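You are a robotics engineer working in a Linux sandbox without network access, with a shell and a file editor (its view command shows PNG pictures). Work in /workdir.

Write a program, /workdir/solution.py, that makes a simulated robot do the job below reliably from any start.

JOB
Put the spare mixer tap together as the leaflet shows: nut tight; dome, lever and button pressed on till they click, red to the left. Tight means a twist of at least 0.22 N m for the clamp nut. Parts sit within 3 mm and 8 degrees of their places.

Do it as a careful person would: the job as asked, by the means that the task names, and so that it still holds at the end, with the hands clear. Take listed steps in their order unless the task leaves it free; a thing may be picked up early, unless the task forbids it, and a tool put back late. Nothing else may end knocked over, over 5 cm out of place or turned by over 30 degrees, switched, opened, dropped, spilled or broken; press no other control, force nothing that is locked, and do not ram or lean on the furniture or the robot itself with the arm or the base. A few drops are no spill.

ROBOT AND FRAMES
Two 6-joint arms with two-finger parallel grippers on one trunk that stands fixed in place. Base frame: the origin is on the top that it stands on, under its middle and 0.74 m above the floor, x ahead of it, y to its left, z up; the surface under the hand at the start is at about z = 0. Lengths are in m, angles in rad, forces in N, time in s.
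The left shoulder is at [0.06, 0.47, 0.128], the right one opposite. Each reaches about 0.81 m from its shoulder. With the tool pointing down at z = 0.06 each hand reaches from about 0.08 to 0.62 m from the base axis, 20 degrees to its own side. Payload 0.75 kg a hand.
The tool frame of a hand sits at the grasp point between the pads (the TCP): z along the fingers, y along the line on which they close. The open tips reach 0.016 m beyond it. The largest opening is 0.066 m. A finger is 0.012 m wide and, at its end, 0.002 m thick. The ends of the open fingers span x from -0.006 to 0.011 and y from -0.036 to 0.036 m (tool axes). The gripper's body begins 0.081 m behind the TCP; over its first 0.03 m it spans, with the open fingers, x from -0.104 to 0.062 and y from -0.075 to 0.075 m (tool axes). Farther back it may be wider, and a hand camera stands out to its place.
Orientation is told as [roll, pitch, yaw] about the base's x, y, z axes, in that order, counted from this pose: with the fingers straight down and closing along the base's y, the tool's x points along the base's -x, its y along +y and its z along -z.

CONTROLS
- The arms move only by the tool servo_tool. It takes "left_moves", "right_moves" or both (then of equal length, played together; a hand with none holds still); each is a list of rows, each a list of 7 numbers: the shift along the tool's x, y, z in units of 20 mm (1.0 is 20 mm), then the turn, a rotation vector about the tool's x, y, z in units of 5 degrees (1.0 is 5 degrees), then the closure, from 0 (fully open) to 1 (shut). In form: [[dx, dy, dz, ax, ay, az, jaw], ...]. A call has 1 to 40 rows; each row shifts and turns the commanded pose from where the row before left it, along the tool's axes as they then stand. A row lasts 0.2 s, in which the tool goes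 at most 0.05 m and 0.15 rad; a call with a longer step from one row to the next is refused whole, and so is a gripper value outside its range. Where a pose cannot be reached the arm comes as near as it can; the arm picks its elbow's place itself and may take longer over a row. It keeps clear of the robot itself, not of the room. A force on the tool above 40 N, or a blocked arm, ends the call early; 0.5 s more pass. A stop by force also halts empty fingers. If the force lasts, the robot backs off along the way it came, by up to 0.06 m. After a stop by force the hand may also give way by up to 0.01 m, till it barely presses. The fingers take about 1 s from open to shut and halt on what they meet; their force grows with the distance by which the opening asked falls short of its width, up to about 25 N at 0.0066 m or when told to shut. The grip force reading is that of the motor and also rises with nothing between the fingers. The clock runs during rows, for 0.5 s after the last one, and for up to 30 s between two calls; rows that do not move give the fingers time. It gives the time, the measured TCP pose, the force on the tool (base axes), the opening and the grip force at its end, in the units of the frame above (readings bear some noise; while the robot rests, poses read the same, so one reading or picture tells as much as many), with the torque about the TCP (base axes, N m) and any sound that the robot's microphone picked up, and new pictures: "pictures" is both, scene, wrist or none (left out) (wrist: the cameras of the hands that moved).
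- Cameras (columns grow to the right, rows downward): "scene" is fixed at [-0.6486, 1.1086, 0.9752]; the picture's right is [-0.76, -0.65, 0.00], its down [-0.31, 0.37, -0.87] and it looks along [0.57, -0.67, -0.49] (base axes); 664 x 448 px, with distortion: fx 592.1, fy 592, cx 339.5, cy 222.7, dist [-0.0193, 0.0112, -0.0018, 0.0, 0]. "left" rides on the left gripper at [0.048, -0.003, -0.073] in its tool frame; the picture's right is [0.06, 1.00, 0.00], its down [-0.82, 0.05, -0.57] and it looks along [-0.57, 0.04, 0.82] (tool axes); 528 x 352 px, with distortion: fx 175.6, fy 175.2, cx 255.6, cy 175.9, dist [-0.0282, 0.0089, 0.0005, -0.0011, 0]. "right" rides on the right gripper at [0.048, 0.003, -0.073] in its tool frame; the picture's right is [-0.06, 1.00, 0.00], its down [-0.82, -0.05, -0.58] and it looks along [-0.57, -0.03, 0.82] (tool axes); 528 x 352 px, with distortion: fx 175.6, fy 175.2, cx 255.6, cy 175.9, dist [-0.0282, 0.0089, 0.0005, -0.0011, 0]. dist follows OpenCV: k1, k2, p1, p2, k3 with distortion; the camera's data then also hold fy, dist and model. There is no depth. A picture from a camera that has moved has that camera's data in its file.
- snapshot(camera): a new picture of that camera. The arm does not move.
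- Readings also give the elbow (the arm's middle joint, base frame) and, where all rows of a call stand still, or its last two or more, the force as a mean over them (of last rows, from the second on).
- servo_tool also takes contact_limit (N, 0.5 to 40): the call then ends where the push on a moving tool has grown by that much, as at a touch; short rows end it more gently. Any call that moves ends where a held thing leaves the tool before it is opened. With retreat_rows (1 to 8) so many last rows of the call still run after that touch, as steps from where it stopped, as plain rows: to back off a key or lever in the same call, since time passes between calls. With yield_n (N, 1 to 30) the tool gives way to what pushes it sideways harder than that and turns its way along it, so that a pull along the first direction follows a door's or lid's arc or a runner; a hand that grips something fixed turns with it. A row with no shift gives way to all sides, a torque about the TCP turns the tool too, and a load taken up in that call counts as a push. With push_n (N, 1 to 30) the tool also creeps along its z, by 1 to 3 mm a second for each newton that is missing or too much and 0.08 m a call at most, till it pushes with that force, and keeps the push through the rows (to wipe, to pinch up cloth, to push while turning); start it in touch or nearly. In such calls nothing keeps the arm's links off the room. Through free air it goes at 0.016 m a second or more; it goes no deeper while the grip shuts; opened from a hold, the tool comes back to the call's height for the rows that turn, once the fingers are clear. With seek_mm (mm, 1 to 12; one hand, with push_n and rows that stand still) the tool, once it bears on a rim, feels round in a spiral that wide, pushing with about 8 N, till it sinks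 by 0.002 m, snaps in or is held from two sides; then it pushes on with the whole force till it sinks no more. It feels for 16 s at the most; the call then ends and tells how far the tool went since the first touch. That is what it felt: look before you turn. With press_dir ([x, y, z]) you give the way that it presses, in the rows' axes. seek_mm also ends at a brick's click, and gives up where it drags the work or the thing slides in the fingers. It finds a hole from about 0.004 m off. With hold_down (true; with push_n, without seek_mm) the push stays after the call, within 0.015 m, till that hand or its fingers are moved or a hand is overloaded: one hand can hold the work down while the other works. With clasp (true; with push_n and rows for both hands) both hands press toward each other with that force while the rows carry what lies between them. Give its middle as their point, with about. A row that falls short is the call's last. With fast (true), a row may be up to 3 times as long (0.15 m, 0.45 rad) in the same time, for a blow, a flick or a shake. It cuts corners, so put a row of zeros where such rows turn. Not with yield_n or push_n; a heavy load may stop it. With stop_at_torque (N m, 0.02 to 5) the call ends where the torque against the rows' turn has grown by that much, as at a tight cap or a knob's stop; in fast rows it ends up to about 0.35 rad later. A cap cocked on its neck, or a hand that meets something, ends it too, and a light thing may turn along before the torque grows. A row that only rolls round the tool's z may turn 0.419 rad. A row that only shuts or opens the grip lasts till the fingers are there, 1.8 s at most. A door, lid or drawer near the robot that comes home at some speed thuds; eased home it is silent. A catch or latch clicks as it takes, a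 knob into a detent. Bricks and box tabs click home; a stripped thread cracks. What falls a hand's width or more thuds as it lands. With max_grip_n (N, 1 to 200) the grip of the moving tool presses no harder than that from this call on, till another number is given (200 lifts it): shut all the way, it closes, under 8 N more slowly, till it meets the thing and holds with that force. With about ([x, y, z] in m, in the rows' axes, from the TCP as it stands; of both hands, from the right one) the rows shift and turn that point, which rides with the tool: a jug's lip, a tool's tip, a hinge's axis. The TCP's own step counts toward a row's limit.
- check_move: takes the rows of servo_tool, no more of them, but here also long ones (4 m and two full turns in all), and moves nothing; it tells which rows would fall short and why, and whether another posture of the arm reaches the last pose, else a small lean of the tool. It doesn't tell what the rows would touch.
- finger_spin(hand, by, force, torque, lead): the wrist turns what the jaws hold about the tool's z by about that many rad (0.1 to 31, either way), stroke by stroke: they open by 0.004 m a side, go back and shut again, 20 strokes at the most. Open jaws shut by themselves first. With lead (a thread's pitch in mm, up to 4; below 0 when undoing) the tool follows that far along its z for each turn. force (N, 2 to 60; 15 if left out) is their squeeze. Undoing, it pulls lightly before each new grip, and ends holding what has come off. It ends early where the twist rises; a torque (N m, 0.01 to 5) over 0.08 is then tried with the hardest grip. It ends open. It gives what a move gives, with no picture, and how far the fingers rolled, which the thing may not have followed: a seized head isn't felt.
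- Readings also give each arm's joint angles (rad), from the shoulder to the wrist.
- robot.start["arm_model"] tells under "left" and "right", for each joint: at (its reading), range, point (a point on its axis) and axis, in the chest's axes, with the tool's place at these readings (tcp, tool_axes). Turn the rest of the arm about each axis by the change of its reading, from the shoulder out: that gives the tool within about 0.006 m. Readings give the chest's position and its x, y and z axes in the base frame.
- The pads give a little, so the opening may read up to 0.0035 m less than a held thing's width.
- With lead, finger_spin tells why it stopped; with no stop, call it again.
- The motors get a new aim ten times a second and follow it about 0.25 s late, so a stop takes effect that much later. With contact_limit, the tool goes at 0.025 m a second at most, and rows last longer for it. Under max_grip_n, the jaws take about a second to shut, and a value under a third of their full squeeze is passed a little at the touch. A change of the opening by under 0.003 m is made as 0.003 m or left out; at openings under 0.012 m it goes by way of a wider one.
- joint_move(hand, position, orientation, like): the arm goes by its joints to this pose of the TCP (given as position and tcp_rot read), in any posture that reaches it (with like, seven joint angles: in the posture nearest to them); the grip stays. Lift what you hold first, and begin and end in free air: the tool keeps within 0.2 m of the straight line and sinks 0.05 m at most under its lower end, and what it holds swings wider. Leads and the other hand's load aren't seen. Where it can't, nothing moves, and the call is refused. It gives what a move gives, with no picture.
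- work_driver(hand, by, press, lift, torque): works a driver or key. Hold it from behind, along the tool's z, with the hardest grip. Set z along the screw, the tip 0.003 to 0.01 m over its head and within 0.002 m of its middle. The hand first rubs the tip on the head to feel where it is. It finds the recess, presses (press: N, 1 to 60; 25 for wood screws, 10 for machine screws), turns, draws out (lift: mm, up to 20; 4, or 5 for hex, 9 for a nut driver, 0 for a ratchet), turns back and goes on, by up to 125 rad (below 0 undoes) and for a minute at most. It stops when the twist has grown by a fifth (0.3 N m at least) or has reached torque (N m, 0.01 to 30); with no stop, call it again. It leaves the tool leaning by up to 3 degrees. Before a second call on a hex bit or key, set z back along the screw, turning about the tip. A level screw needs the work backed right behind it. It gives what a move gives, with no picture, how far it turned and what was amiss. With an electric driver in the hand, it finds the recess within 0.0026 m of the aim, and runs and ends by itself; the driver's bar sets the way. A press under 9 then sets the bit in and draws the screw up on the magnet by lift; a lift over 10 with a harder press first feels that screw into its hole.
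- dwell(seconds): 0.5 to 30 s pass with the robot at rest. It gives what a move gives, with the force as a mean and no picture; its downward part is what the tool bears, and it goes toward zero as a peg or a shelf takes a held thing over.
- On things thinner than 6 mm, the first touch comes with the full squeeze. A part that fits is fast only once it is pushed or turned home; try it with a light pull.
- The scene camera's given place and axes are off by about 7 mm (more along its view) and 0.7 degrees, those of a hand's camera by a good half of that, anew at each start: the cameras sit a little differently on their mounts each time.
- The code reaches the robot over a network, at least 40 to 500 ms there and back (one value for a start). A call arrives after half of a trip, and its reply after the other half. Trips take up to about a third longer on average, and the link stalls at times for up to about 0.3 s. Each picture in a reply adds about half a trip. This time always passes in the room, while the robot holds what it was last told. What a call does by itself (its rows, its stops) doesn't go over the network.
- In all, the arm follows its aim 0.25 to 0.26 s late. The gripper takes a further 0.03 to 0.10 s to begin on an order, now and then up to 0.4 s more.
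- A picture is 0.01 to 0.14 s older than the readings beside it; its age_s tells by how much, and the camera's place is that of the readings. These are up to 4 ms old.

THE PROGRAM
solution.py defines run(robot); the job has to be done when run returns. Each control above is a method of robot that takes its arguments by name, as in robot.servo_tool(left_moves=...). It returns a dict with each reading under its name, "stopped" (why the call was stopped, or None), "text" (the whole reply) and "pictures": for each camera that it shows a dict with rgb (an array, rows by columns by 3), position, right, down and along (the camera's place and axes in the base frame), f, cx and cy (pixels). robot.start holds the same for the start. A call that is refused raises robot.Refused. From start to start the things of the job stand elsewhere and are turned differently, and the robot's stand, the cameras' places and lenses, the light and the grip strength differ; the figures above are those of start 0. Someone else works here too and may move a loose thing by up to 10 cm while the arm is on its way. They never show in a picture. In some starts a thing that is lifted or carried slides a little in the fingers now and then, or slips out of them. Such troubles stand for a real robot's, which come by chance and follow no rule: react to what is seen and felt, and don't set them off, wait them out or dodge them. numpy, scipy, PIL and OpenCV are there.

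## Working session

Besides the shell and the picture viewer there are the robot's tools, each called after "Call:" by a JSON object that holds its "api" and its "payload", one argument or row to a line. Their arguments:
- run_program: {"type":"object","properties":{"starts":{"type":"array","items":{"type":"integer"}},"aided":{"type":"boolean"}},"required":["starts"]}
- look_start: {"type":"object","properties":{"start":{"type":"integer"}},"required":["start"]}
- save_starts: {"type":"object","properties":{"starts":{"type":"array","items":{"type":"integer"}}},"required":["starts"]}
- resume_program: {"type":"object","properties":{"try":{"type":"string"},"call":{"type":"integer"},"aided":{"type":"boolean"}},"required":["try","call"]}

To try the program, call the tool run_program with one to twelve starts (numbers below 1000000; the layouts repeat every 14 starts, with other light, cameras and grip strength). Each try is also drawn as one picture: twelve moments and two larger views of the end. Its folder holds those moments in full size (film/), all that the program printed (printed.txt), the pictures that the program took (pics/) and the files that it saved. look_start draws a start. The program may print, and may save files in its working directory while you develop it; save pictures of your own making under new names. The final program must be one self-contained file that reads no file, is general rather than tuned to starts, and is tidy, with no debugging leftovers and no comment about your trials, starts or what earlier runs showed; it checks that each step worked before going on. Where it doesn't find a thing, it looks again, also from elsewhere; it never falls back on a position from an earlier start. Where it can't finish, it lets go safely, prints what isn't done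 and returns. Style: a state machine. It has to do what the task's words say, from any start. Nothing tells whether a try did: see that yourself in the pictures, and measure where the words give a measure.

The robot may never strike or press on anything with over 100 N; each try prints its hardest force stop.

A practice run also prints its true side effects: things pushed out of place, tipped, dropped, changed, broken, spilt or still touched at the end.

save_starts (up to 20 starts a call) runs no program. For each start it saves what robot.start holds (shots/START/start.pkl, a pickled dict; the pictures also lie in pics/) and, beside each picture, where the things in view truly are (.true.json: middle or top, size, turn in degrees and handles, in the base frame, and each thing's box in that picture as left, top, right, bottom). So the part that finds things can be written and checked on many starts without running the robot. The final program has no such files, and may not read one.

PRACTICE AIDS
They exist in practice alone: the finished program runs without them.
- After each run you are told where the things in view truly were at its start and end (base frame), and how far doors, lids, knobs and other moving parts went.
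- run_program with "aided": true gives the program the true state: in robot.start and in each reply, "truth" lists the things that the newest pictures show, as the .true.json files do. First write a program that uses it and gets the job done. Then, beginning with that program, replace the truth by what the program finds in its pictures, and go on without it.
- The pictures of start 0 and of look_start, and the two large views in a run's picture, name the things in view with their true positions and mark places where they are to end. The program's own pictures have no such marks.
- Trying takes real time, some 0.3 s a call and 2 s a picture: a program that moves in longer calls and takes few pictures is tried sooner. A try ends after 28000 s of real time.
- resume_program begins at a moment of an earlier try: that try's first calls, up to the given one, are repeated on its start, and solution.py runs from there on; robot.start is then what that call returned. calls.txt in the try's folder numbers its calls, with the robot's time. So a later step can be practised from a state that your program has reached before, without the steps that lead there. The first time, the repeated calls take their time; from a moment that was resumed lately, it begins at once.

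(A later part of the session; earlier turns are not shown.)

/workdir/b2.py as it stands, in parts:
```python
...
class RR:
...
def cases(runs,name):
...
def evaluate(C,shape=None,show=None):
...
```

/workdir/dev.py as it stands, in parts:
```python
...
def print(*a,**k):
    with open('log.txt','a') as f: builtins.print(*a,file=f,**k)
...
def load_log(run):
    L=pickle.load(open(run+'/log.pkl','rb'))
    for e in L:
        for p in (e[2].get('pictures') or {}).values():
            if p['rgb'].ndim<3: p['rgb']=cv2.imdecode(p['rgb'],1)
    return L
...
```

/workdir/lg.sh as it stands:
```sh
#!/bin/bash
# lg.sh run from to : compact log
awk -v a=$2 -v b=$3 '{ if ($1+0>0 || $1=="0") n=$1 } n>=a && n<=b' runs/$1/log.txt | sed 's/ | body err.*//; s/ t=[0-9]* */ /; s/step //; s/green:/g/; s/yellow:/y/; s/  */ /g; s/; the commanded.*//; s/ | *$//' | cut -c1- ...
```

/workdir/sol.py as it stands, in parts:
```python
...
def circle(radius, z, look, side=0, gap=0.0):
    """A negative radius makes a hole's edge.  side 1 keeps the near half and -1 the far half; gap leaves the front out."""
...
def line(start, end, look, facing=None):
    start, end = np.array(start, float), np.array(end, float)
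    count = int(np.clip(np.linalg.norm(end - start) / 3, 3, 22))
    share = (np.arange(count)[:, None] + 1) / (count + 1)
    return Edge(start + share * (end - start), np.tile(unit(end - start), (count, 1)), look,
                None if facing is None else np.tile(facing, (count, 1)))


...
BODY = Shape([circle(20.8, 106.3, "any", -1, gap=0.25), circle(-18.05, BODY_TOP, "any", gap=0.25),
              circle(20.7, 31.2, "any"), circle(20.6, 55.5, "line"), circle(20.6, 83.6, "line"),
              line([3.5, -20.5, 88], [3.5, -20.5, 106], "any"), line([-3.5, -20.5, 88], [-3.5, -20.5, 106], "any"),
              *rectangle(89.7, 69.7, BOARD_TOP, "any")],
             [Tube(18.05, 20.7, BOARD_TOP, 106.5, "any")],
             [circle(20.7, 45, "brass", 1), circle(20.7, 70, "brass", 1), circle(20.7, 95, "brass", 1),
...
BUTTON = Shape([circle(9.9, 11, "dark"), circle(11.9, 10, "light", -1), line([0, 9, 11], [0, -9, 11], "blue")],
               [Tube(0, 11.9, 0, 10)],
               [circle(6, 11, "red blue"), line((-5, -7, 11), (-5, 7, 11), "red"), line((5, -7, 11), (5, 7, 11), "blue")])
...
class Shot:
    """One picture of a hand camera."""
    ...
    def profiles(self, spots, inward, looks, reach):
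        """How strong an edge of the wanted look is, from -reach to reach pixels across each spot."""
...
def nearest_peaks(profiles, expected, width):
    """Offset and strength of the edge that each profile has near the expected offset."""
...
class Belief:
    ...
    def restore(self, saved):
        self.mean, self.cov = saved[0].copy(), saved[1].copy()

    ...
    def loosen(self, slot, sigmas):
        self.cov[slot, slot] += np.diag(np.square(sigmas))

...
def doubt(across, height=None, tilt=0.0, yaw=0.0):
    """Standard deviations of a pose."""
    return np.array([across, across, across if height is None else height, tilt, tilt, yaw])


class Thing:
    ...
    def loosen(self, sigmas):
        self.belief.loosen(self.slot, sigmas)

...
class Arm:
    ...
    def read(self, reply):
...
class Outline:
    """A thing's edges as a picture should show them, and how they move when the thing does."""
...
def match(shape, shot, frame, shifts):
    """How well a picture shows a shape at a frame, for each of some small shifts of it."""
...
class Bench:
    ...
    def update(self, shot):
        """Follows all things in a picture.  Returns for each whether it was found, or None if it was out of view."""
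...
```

```bash
cd /workdir && for s in 22 24; do n=$(grep "index button CARRY" runs/060_start$s/log.txt | tail -1 | cut -d' ' -f1); ./lg.sh 060_start$s $((n-2)) 2000 190; done
```

```text
641 z49.4 e[0.4 0.2 0.4] lead -2.5 op 22.4 F[-3 -4] lean 10 roll -127 
642 look l g1.0 button:0.85 | button err [-2.7 -0.8 0. ] y1 true z50 tilt0
642 == index button CARRY
644 look l y0.94 body:0.74 button:0.73 ON [ 0.8 -0.3 179.6] y0.7 t1.5 | button err [0.9 2.3 1.8] y17 true z178 tilt2
644 == index button SET
646 look l y0.89 body:0.65 button:0.73 ON [ 1.1 -0.4 170.9] y-0.2 t1.1 | button err [0.4 2.5 2.2] y16 true z169 tilt3
647 z152.4 e[1.9 0.0 -8.9] lead -4.1 op 22.4 F[14 2] lean 7 roll 1 
648 look l y0.79 body:0.69 button:0.73 ON [ -0.1 -1.3 152.4] y0.0 t0.9 | button err [0.8 2.1 2.7] y16 true z150 tilt3
649 z159.4 e[-0.3 -0.4 0.1] lead -3.8 op 22.4 F[2 -2] lean 8 roll 1 
650 look l y0.82 body:0.71 button:0.77 ON [ -0.6 1.3 160. ] y-0.1 t0.4 | button err [0.1 2.3 3.3] y16 true z157 tilt3
651 z156.1 e[1.1 -0.3 -1.1] lead -4.2 op 22.4 F[23 8] lean 8 roll 1 
652 z154.7 e[-0.1 -0.3 -2.6] lead -6.8 op 22.4 F[-2 -5] lean 8 roll 1 
653 z155.8 e[-0.5 0.2 3.5] lead -3.3 op 22.4 F[17 4] lean 9 roll 1 
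654 z151.4 e[-0.5 0.5 -0.4] lead -3.7 op 22.4 F[-15 -8] lean 8 roll 1 
655 z148.9 e[-0.5 0.2 3.6] lead -0.0 op 22.4 F[-4 -1] lean 9 roll 1 
656 z148.9 e[-0.5 0.2 3.6] lead 3.6 op 22.4 F[-13 -4] lean 9 roll 1 
657 z149.0 e[-0.5 0.2 3.7] lead 7.3 op 22.4 F[-7 1] lean 9 roll 1 
658 z148.7 e[-0.4 0.2 3.4] lead 10.7 op 22.4 F[4 10] lean 9 roll 1 
659 z148.4 e[-0.4 0.2 3.1] lead 13.9 op 22.4 F[12 18] lean 9 roll 1 
660 grip (37,) -> 37.400000000000006
663 look l g1.0 y0.82 body:0.71 button:0.84 ON [ -0. 0. 147.2] y-0.9 t0.0 | button err [-0.5 2.6 0.4] y13 true z147 tilt0
663 == index button FASTEN
665 look l y0.93 body:0.71 button:0.81 ON [ -0. -0. 147.3] y-1.6 t0.1 | button err [-0.3 2.5 0.5] y13 true z147 tilt0
667 look l y0.87 body:0.74 button:0.76 ON [ -0. 0.1 147.4] y-2.3 t0.1 | button err [-0.3 2.5 0.6] y12 true z147 tilt0
668 z164.4 e[0.1 1.1 -0.1] lead -3.2 op 5.1 F[13 4] lean 10 roll -0 
669 z163.7 e[0.0 0.4 3.2] lead 0.0 op 5.1 F[19 8] lean 10 roll 0 
670 z158.3 e[-0.3 0.7 -1.4] lead -1.4 op 5.1 F[-11 -6] lean 10 roll -0 
671 z158.1 e[-0.4 0.6 11.8] lead 10.6 op 5.1 F[19 16] lean 11 roll -0 
672 z158.0 e[-0.0 0.6 3.8] lead 14.4 op 5.3 F[18 18] lean 10 roll 0 
 >> 673 servo_tool ['heard: snap']
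673 z156.9 e[-0.1 0.5 3.0] lead 17.4 op 5.3 F[-11 4] lean 10 roll -0 
674 == index button CHECK
677 look l g1.0 y0.8 body:0.67 button:0.81 ON [ 0.1 0. 146.3] y-2.4 t0.0 | button err [-0.4 2.6 0.5] y12 true z146 tilt0
677 == index button CLEAR
678 grip (66.0,) -> 65.9
679 == END waiting 0
573 z44.8 e[-0.1 1.0 -0.1] lead -1.6 op 22.4 F[2 -2] lean 10 roll 125 
574 look l g1.0 button:0.7 | button err [ 1.2 0.8 -0.4] y-0 true z45 tilt0
574 == index button CARRY
576 look l y0.29 body:0.54 button:0.68 ON [ -3.6 -0.1 184.1] y-0.9 t1.1 | button err [-0.7 3.6 4.4] y-7 true z180 tilt2
576 == index button SET
578 look l y0.17 body:0.55 button:0.68 ON [ -0.8 2.2 165.3] y0.6 t0.5 | button err [-0.8 3.1 3.5] y-6 true z162 tilt2
579 z161.3 e[0.0 -1.2 0.0] lead -0.8 op 22.4 F[-11 -8] lean 11 roll -13 
580 look l y0.21 body:0.54 button:0.68 ON [ -0.3 1.3 161.6] y0.4 t0.2 | button err [-0.1 2.9 3.9] y-5 true z158 tilt1
581 z159.8 e[-0.5 0.7 0.6] lead 0.4 op 22.4 F[-12 -8] lean 11 roll -14 
582 look l y0.21 body:0.54 button:0.76 ON [ 0.5 -0.7 159.8] y0.7 t0.1 | button err [-0.6 3.4 3.1] y-5 true z157 tilt1
583 z158.8 e[0.8 0.5 1.5] lead 2.1 op 22.4 F[3 -2] lean 11 roll -14 
584 z158.6 e[-0.1 -0.0 1.3] lead 3.5 op 22.4 F[-12 -6] lean 11 roll -15 
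585 z153.9 e[0.2 -0.2 1.6] lead 5.1 op 22.4 F[6 3] lean 11 roll -14 
586 z152.5 e[-0.6 -0.2 7.2] lead 12.3 op 22.4 F[-9 -2] lean 12 roll -14 
588 look l y0.13 body:0.56 button:0.77 ON [ -0.2 1.7 163.2] y1.1 t0.8 | button err [-0.7 2.8 4.4] y-4 true z159 tilt3
589 z159.8 e[2.0 -1.0 -1.5] lead 0.8 op 22.4 F[6 0] lean 11 roll -15 
590 look l y0.05 body:0.55 button:0.74 ON [ -2. 0.9 159.4] y0.7 t0.2 | button err [-0.2 2.3 3.7] y-3 true z156 tilt2
591 z156.0 e[0.0 -0.6 -3.3] lead -2.3 op 22.4 F[8 2] lean 11 roll -16 
592 look l y0.05 body:0.54 button:0.74 ON [ -0.1 0.3 155.7] y0.5 t0.3 | button err [-0.4 3.3 3. ] y-2 true z153 tilt2
593 z152.4 e[-0.3 -0.5 0.1] lead -2.1 op 22.4 F[10 2] lean 11 roll -17 
594 z149.9 e[-0.6 0.6 4.6] lead 2.5 op 22.4 F[11 6] lean 12 roll -17 
595 z149.9 e[-0.6 0.6 4.1] lead 6.5 op 22.4 F[-1 4] lean 12 roll -17 
596 z149.7 e[-0.5 0.5 3.7] lead 10.2 op 22.4 F[5 10] lean 12 roll -17 
597 z149.5 e[-0.6 0.5 3.8] lead 14.0 op 22.4 F[11 15] lean 12 roll -17 
598 grip (37,) -> 37.3
601 look l g1.0 body:0.63 button:0.65 ON [ -0. -0.1 147.9] y1.3 t0.1 | button err [-0.3 3.5 1.2] y-8 true z147 tilt0
601 == index button FASTEN
603 look l y0.65 body:0.5 button:0.78 ON [ 0.1 -0.3 148. ] y2.7 t0.1 | button err [-0.2 3.2 1.3] y-6 true z147 tilt0
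605 look l y0.76 body:0.53 button:0.89 ON [ 0.2 -0.3 148.1] y4.1 t0.1 | button err [-0.1 3.2 1.4] y-5 true z147 tilt0
606 z166.4 e[-0.3 -0.5 1.1] lead 0.3 op 6.6 F[-10 -7] lean 10 roll -0 
607 z164.7 e[-0.4 0.1 3.4] lead 3.6 op 6.6 F[-16 -8] lean 10 roll 0 
608 z162.5 e[0.7 0.0 1.8] lead 5.5 op 6.6 F[5 3] lean 10 roll 0 
609 z159.6 e[0.3 -0.2 9.1] lead 14.6 op 6.6 F[-1 6] lean 11 roll 0 
610 z159.5 e[0.1 -0.1 3.9] lead 18.5 op 6.6 F[-8 3] lean 10 roll -0 
 >> 611 servo_tool ['heard: snap']
611 z158.6 e[0.4 -0.4 3.1] lead 21.5 op 6.6 F[11 16] lean 10 roll -0 
612 == index button CHECK
615 look l g1.0 body:0.65 button:0.81 ON [ -0. -0. 147.2] y4.3 t0.0 | button err [-0.4 3.2 1.4] y-5 true z146 tilt0
615 == index button CLEAR
616 grip (66.0,) -> 66.0
617 == END waiting 0
```

```bash
cd /workdir && cp -r src bak/src_060 && cat > t13.py <<'EOF'
from b2 import *
C=list(cases(['060'],'button'))
print(len(C))
def B(r1,r2,z2=10): return replace(BUTTON,edges=[circle(r1, 11, "dark"), circle(r2, z2, "light", -1), line([0, 9, 11], [0, -9, 11], "blue")])
for a in [(9.9,11.9),(10.1,11.9),(9.9,12.2),(10.2,12.2),(10.3,12.3),(10.2,12.2,11)]:
    show=[]; print(a,evaluate(C,B(*a),show))
    if a==(10.2,12.2):
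        cv2.imwrite('v/a.png',np.vstack([np.hstack([s[420:720,620:920] for s in show[:4]]),np.hstack([s[420:720,620:920] for s in show[-4:]])]))
EOF
rm -f v/a.png; python3 t13.py
```

```text
6Traceback (most recent call last):
  File "/workdir/t13.py", line 6, in <module>
    show=[]; print(a,evaluate(C,B(*a),show))
                     ~~~~~~~~^^^^^^^^^^^^^^
  File "/workdir/b2.py", line 33, in evaluate
    e=(p.pose()[:3,3]-tp[:3,3])-(job.tap.pose()[:3,3]-truth_pose(b[0])[:3,3]); e[2]+=tp[2,3]-mid if job.part.shape in (RING,SEAL,PLINTH,NUT,DOME) else 0
                                                                                                    ^^^^^^^^^^^^^^^^^^^^^^^^^^^^^^^^^^^^^^^^^^^^^
  File "<string>", line 13, in __eq__
  File "<string>", line 14, in __eq__
ValueError: operands could not be broadcast together with shapes (40,3) (20,3) 
```

View /workdir/v/a.png

```text
The path /workdir/v/a.png does not exist. Please provide a valid path.
```

```bash
cd /workdir && sed -i 's/if job.part.shape in (RING,SEAL,PLINTH,NUT,DOME)/if any(job.part.shape is k for k in (RING,SEAL,PLINTH,NUT,DOME))/' b2.py && python3 t13.py
```

```text
6
(9.9, 11.9) n18 mean[-1.57  0.07  3.18  0.02  1.61] sd[0.48 0.44 0.48 0.76 0.76] share 0.83
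(10.1, 11.9) n18 mean[-1.1   0.11  2.47  0.55  1.61] sd[0.55 0.47 0.49 0.64 0.76] share 0.82
(9.9, 12.2) n18 mean[-1.5   0.08  3.    0.23  1.61] sd[0.51 0.46 0.51 0.82 0.76] share 0.84
(10.2, 12.2) n18 mean[-0.82  0.07  2.04  0.8   1.61] sd[0.49 0.45 0.48 0.67 0.76] share 0.83
(10.3, 12.3) n18 mean[-0.57  0.07  1.65  1.03  1.61] sd[0.51 0.44 0.5  0.63 0.76] share 0.83
(10.2, 12.2, 11) n18 mean[-0.76  0.17  1.8   1.18  1.61] sd[0.53 0.49 0.47 0.86 0.76] share 0.82
```

View /workdir/v/a.png

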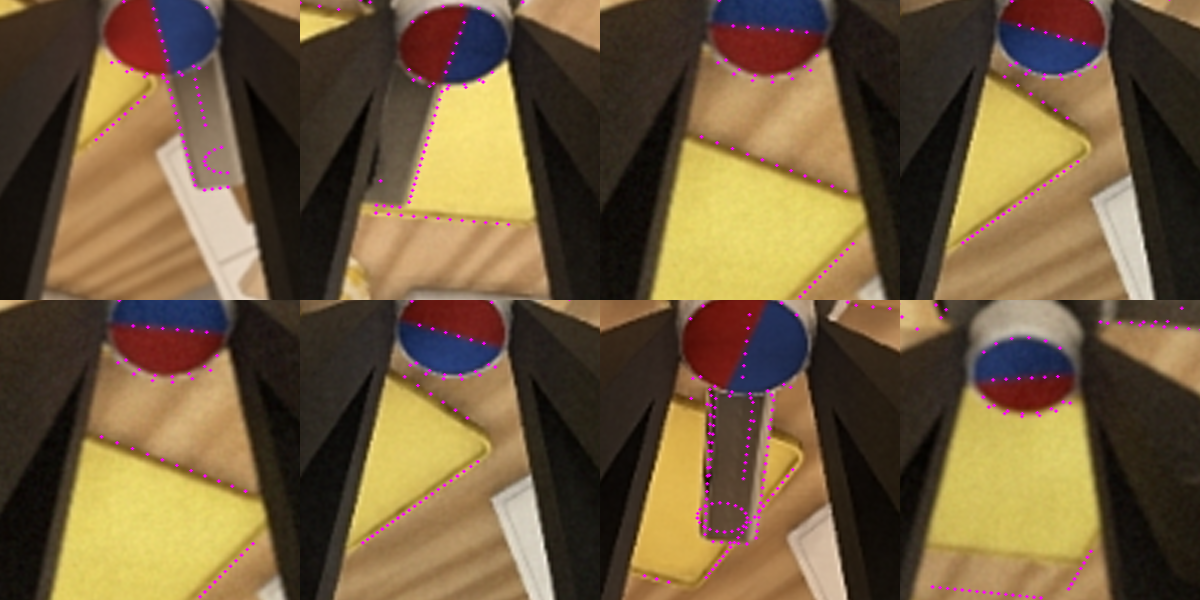

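```bash
cd /workdir && cat > t13.py <<'EOF'
from b2 import *
C=list(cases(['060'],'button'))
def B(r1,r2,z2=10,z1=11): return replace(BUTTON,edges=[circle(r1, z1, "dark"), circle(r2, z2, "light", -1), line([0, 9, 11], [0, -9, 11], "blue")])
for a in [(10.6,12.2),(10.8,12.2),(10.6,11.9),(10.6,12.2,9),(10.8,12.2,10,10.5)]:
    show=[]; print(a,evaluate(C,B(*a),show))
    if a==(10.6,12.2):
        cv2.imwrite('v/a.png',cv2.resize(np.vstack([np.hstack([s[340:540,680:880] for s in show[:3]]),np.hstack([s[340:540,680:880] for s in show[-3:]])]),None,fx=2,fy=2))
EOF
rm -f v/a.png; python3 t13.py
```

```text
(10.6, 12.2) n18 mean[-0.08  0.1   0.86  1.92  1.61] sd[0.71 0.47 0.63 0.48 0.76] share 0.79
(10.8, 12.2) n18 mean[0.1  0.1  0.47 2.66 1.61] sd[0.8  0.56 0.86 0.51 0.76] share 0.79
(10.6, 11.9) n18 mean[-0.04  0.15  0.86  1.72  1.61] sd[0.72 0.5  0.7  0.5  0.76] share 0.78
(10.6, 12.2, 9) n18 mean[0.   0.14 0.76 1.88 1.61] sd[0.67 0.49 0.83 0.9  0.76] share 0.82
(10.8, 12.2, 10, 10.5) n18 mean[0.43 0.1  0.46 2.52 1.61] sd[0.76 0.54 0.93 0.34 0.76] share 0.78
```

View /workdir/v/a.png

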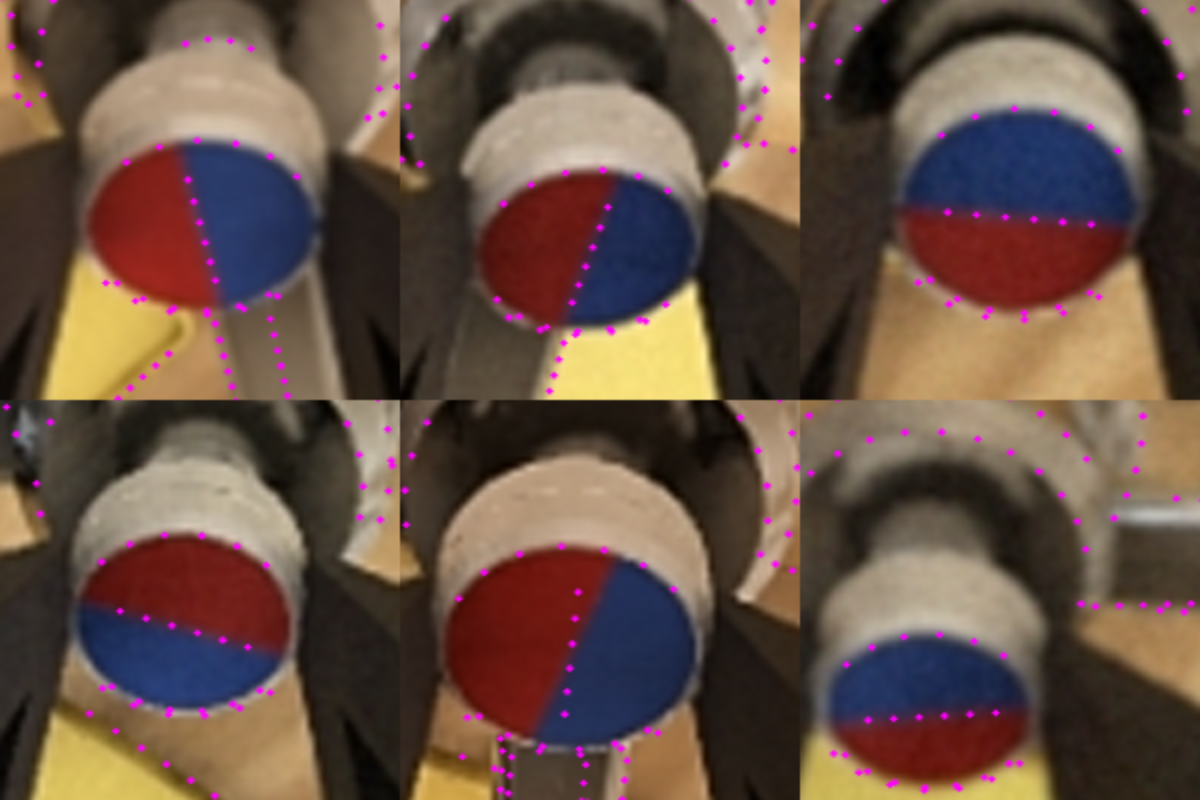

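```bash
cd /workdir && cat > t13.py <<'EOF'
from b2 import *
C=list(cases(['060'],'button'))
def B(r1,r2,z2,r3): return replace(BUTTON,edges=[circle(r1, 11, "dark"), circle(r2, z2, "light", -1),circle(r3, 0, "any", 1), line([0, 9, 11], [0, -9, 11], "blue")])
for a in [(10.3,11.9,10,11.9),(10.3,11.9,9,11.9),(10.5,11.9,9,11.9),(10.3,11.9,9,12.3),(10.3,11.9,9,11.5),(10.1,11.9,9,11.9)]:
    show=[]; print(a,evaluate(C,B(*a),show))
    if a==(10.3,11.9,9,11.9):
        cv2.imwrite('v/a.png',cv2.resize(np.vstack([np.hstack([s[340:540,680:880] for s in show[:3]]),np.hstack([s[340:540,680:880] for s in show[-3:]])]),None,fx=1.5,fy=1.5))
EOF
rm -f v/a.png; python3 t13.py
cat > t14.py <<'EOF'
"""per-edge found shares of the stacked tap"""
from b2 import *
from collections import defaultdict
S=defaultdict(list)
for d in sorted(glob.glob('runs/060_start*')):
    lines=open(d+'/log.txt').read().split('\n'); L=None
    for i,l in enumerate(lines):
        m=re.match(r'(\d+) t=\d+ == (.*) (SET|CHECK)$',l)
        if not m: continue
        nxt=[k for k in lines[i+1:i+4] if ' look ' in k]
        if not nxt: continue
        L=L or load_log(d); job=restore(f'{d}/ck_{int(m.group(1)):03d}.pkl',RR()); h=job.hand
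        r=L[int(nxt[0].split()[0])][2]
        if h.side not in r['pictures']: continue
        h.read(r); s=Shot(h,r['pictures'][h.side]); job.tap.loosen(doubt(1.5,0,0,.015)); job.bench.update(s)
        o=Outline(job.tap,s,job.bench.things)
        off,st=nearest_peaks(s.profiles(o.spots,o.inward,o.looks,4),np.zeros(len(o.spots)),1.0)
        ok=(st>3)&(np.abs(off)<0.8)
        names=[f'body{k}' for k in range(len(BODY.edges))]+[f'{n}{p.name.split()[-1]}{k}' for n,(p,_) in enumerate(job.bench.seated) for k in range(len(p.shape.edges))]
        for k in np.unique(o.number):
            S[names[k] if k<len(names) else 'flanks'].append((ok[o.number==k].sum(),(o.number==k).sum(),len(job.bench.seated)))
for k,v in sorted(S.items()):
    v=np.array(v); print('%-14s'%k,' '.join('%d:%.2f/%-2d'%(n,v[v[:,2]==n,0].sum()/v[v[:,2]==n,1].sum(),v[v[:,2]==n,1].mean()) for n in np.unique(v[:,2])))
EOF
python3 t14.py
```

```text
(10.3, 11.9, 10, 11.9) n18 mean[-0.31  0.1   1.41  0.71  1.61] sd[0.36 0.5  0.44 0.59 0.76] share 0.81
(10.3, 11.9, 9, 11.9) n18 mean[-0.26  0.12  1.25  0.95  1.61] sd[0.37 0.5  0.47 0.61 0.76] share 0.93
(10.5, 11.9, 9, 11.9) n18 mean[-0.11  0.11  0.84  1.81  1.61] sd[0.38 0.51 0.53 0.64 0.76] share 0.92
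(10.3, 11.9, 9, 12.3) n18 mean[ 0.64  0.09  0.35 -0.01  1.61] sd[0.51 0.47 0.5  0.42 0.76] share 0.93
(10.3, 11.9, 9, 11.5) n18 mean[-1.15  0.13  2.15  1.89  1.61] sd[0.49 0.47 0.45 0.66 0.76] share 0.93
(10.1, 11.9, 9, 11.9) n18 mean[-0.42  0.09  1.67  0.06  1.61] sd[0.35 0.46 0.45 0.6  0.76] share 0.93
0seal0         1:0.88/8  2:0.25/2  3:0.08/2  4:0.08/2  5:0.13/2  6:0.23/2  7:0.22/2  8:0.18/2  9:0.11/2 
0seal1         1:0.54/14 2:0.40/16 3:0.39/15 4:0.29/16 5:0.24/15 6:0.41/15 7:0.36/15 8:0.28/14 9:0.57/16
0seal2         1:0.77/12 2:0.38/2  3:0.00/1 
0seal3         1:0.77/1  2:0.52/3  3:0.05/2 
1plinth0       2:0.45/23 3:0.40/21 4:0.42/21 5:0.42/20 6:0.45/20 7:0.38/19 8:0.30/18 9:0.45/20
1plinth1       2:0.79/10 3:0.89/7  4:0.00/1  5:0.78/1 
2ring0         3:0.51/5  4:0.30/2  5:0.26/2  6:0.11/1  7:0.25/2  8:0.30/2  9:0.40/2 
2ring1         3:0.81/16 4:0.74/16 5:0.64/15 6:0.51/15 7:0.60/15 8:0.55/15 9:0.76/16
2ring2         3:0.96/15
2ring3         3:0.90/3  4:0.00/1  5:0.83/1 
3spout0        4:0.68/17 5:0.62/16 6:0.67/11 7:0.59/10 8:0.42/11 9:0.81/11
3spout1        4:0.31/5  5:0.86/3  6:0.73/2 
3spout2        4:0.50/16 5:0.51/15 6:0.51/15 7:0.58/15 8:0.49/14 9:0.69/16
3spout3        4:0.55/17 5:0.46/19 6:0.52/15 7:0.52/14 8:0.32/16 9:0.33/19
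4ring0         5:0.61/14 6:0.21/4 
4ring1         5:0.73/16 6:0.63/14 7:0.57/13 8:0.43/14 9:0.69/12
4ring2         5:0.87/18 6:0.81/7 
4ring3         5:0.76/2  6:1.00/1 
5cartridge0    6:0.53/2 
5cartridge2    6:0.77/11 7:0.73/11 8:0.64/4 
5cartridge4    6:0.85/3  7:0.86/2 
5cartridge5    6:0.83/3  7:0.78/2 
5cartridge6    6:0.67/3  7:0.84/2 
5cartridge7    6:0.72/3  7:0.79/2 
6nut0          7:1.00/4 
6nut1          8:0.50/2 
6nut2          7:0.73/10 8:0.50/13 9:0.43/12
7dome0         8:0.43/5 
7dome1         8:0.71/26 9:0.75/28
8lever0        9:0.83/8 
8lever1        9:0.73/22
8lever2        9:0.80/20
8lever3        9:0.72/17
8lever4        9:0.71/4 
8lever5        9:0.43/16
body0          0:0.65/12 1:0.61/17 2:0.53/17 3:0.64/14 4:0.63/16 5:0.77/8  6:0.70/4 
body1          0:0.71/18 1:0.73/21 2:0.64/22 3:0.63/18 4:0.59/21 5:0.59/12 6:0.20/1 
body10         0:0.90/14 1:0.91/15 2:0.90/14 3:0.86/12 4:0.83/12 5:0.86/17 6:0.74/13 7:0.73/13 8:0.69/15 9:0.66/15
body2          0:0.89/10 1:0.86/13 2:0.84/4  3:0.71/3  5:1.00/2 
body3          0:0.66/15 1:0.41/14 2:0.52/15 3:0.70/13 5:0.00/1 
body4          0:0.75/12 1:0.67/13 2:0.73/13 3:0.93/7  4:0.27/3  5:0.10/3  6:0.00/2 
body5          0:0.87/5  1:0.96/6  2:0.89/6  3:0.88/3  4:0.86/5  5:0.36/5  6:1.00/2 
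body6          0:0.90/6  1:0.90/5  2:0.90/5  3:0.71/4  4:0.50/4  5:0.61/4  6:0.00/2 
body7          0:0.96/12 1:0.93/12 2:0.93/14 3:0.95/16 4:0.93/13 5:0.91/17 6:0.93/12 7:0.92/12 8:0.89/17 9:0.93/17
body8          0:0.98/16 1:0.95/14 2:0.96/14 3:0.99/14 4:0.96/13 5:0.93/15 6:0.91/13 7:0.92/13 8:0.98/14 9:0.88/16
body9          0:0.93/13 1:0.83/15 2:0.91/12 3:0.92/14 4:0.92/15 5:0.90/19 6:0.84/16 7:0.83/16 8:0.89/18 9:0.83/13
flanks         0:0.77/15 1:0.90/12 2:0.85/14 3:0.60/6  4:0.58/10 5:0.53/12 6:0.53/13 7:0.55/13 8:0.45/11 9:0.58/11
```

View /workdir/v/a.png

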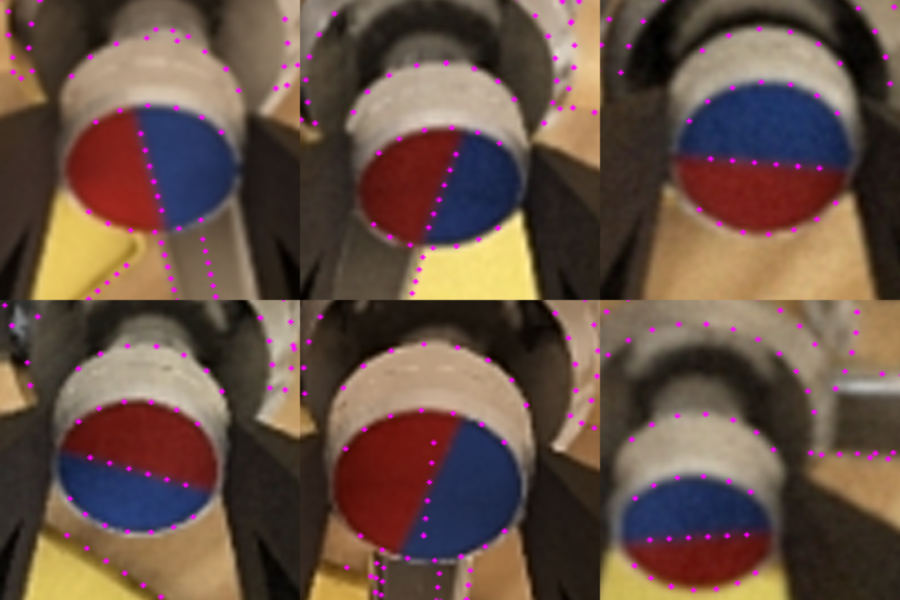

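```bash
cd /workdir && cat t12.py; rm -f v/a.png; python3 t12.py; grep -h "key \|cartridge, \|cartridge PICK" runs/060_start*/log.txt | cut -c1-60 | tr '\n' ';' | cut -c1-2500
```

```text
from b2 import *
ims=[];rows=[]
for n,ks in ((20,(252,254,265,277,289)),(24,(268,270,272,282)),(22,(279,281,293)),(14,()),(16,())):
    L=load_log(f'runs/060_start{n}')
    for k in ks:
        r=L[k][2]; p=r['pictures'].get('right')
        if p is None: continue
        rgb=p['rgb']; b=(rgb[...,2]+5.)>1.25*(rgb[...,0]+5.); b=cv2.morphologyEx(b.astype(np.uint8),cv2.MORPH_OPEN,np.ones((3,3)))
        c,lab,st,ce=cv2.connectedComponentsWithStats(b); x,y=ce[1+st[1:,4].argmax()].astype(int)
        cr=cv2.getRectSubPix(rgb[...,::-1].copy(),(70,70),(int(x),int(y))); cr=cv2.resize(cr,None,fx=4,fy=4,interpolation=cv2.INTER_CUBIC)
        cv2.putText(cr,f'{n} {k}',(3,16),0,.6,(0,0,255),2); ims.append(cr)
ims+=[ims[0]*0]*(-len(ims)%4)
cv2.imwrite('v/a.png',np.vstack([np.hstack(ims[i:i+4]) for i in range(0,len(ims),4)]))
279 t=472 == cartridge PICK;283 t=482 key 0.72;267 t=586 == cartridge PICK;cartridge, pick: no hand can take it to the tap;271 t=594 == cartridge PICK;275 t=606 key 0.89;293 t=566 == cartridge PICK;297 t=581 key 0.95;291 t=532 == cartridge PICK;295 t=547 key 0.89;250 t=435 == cartridge PICK;254 t=446 key 0.91;cartridge, pick: the cartridge is not seen where it should b;261 t=465 == cartridge PICK;265 t=475 key 0.23;267 t=481 key -0.83;269 t=486 key -0.99;cartridge, pick: the cartridge's key is not seen;273 t=492 == cartridge PICK;277 t=503 key 0.12;279 t=509 key -0.95;281 t=514 key -0.85;cartridge, pick: the cartridge's key is not seen;285 t=521 == cartridge PICK;289 t=532 key 0.64;262 t=524 == cartridge PICK;266 t=534 key 0.86;277 t=574 == cartridge PICK;281 t=590 key 0.27;283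 t=597 key -0.94;285 t=603 key -0.87;cartridge, pick: the cartridge's key is not seen;289 t=611 == cartridge PICK;293 t=622 key 0.83;266 t=464 == cartridge PICK;270 t=476 key 0.01;272 t=482 key -0.86;274 t=487 key -0.73;cartridge, pick: the cartridge's key is not seen;278 t=494 == cartridge PICK;282 t=504 key -0.09;284 t=510 key -0.42;286 t=515 key -0.94;cartridge, pick: the cartridge's key is not seen;290 t=522 == cartridge PICK;294 t=532 key 0.91;408 t=691 == cartridge PICK;412 t=708 key 0.82;
```

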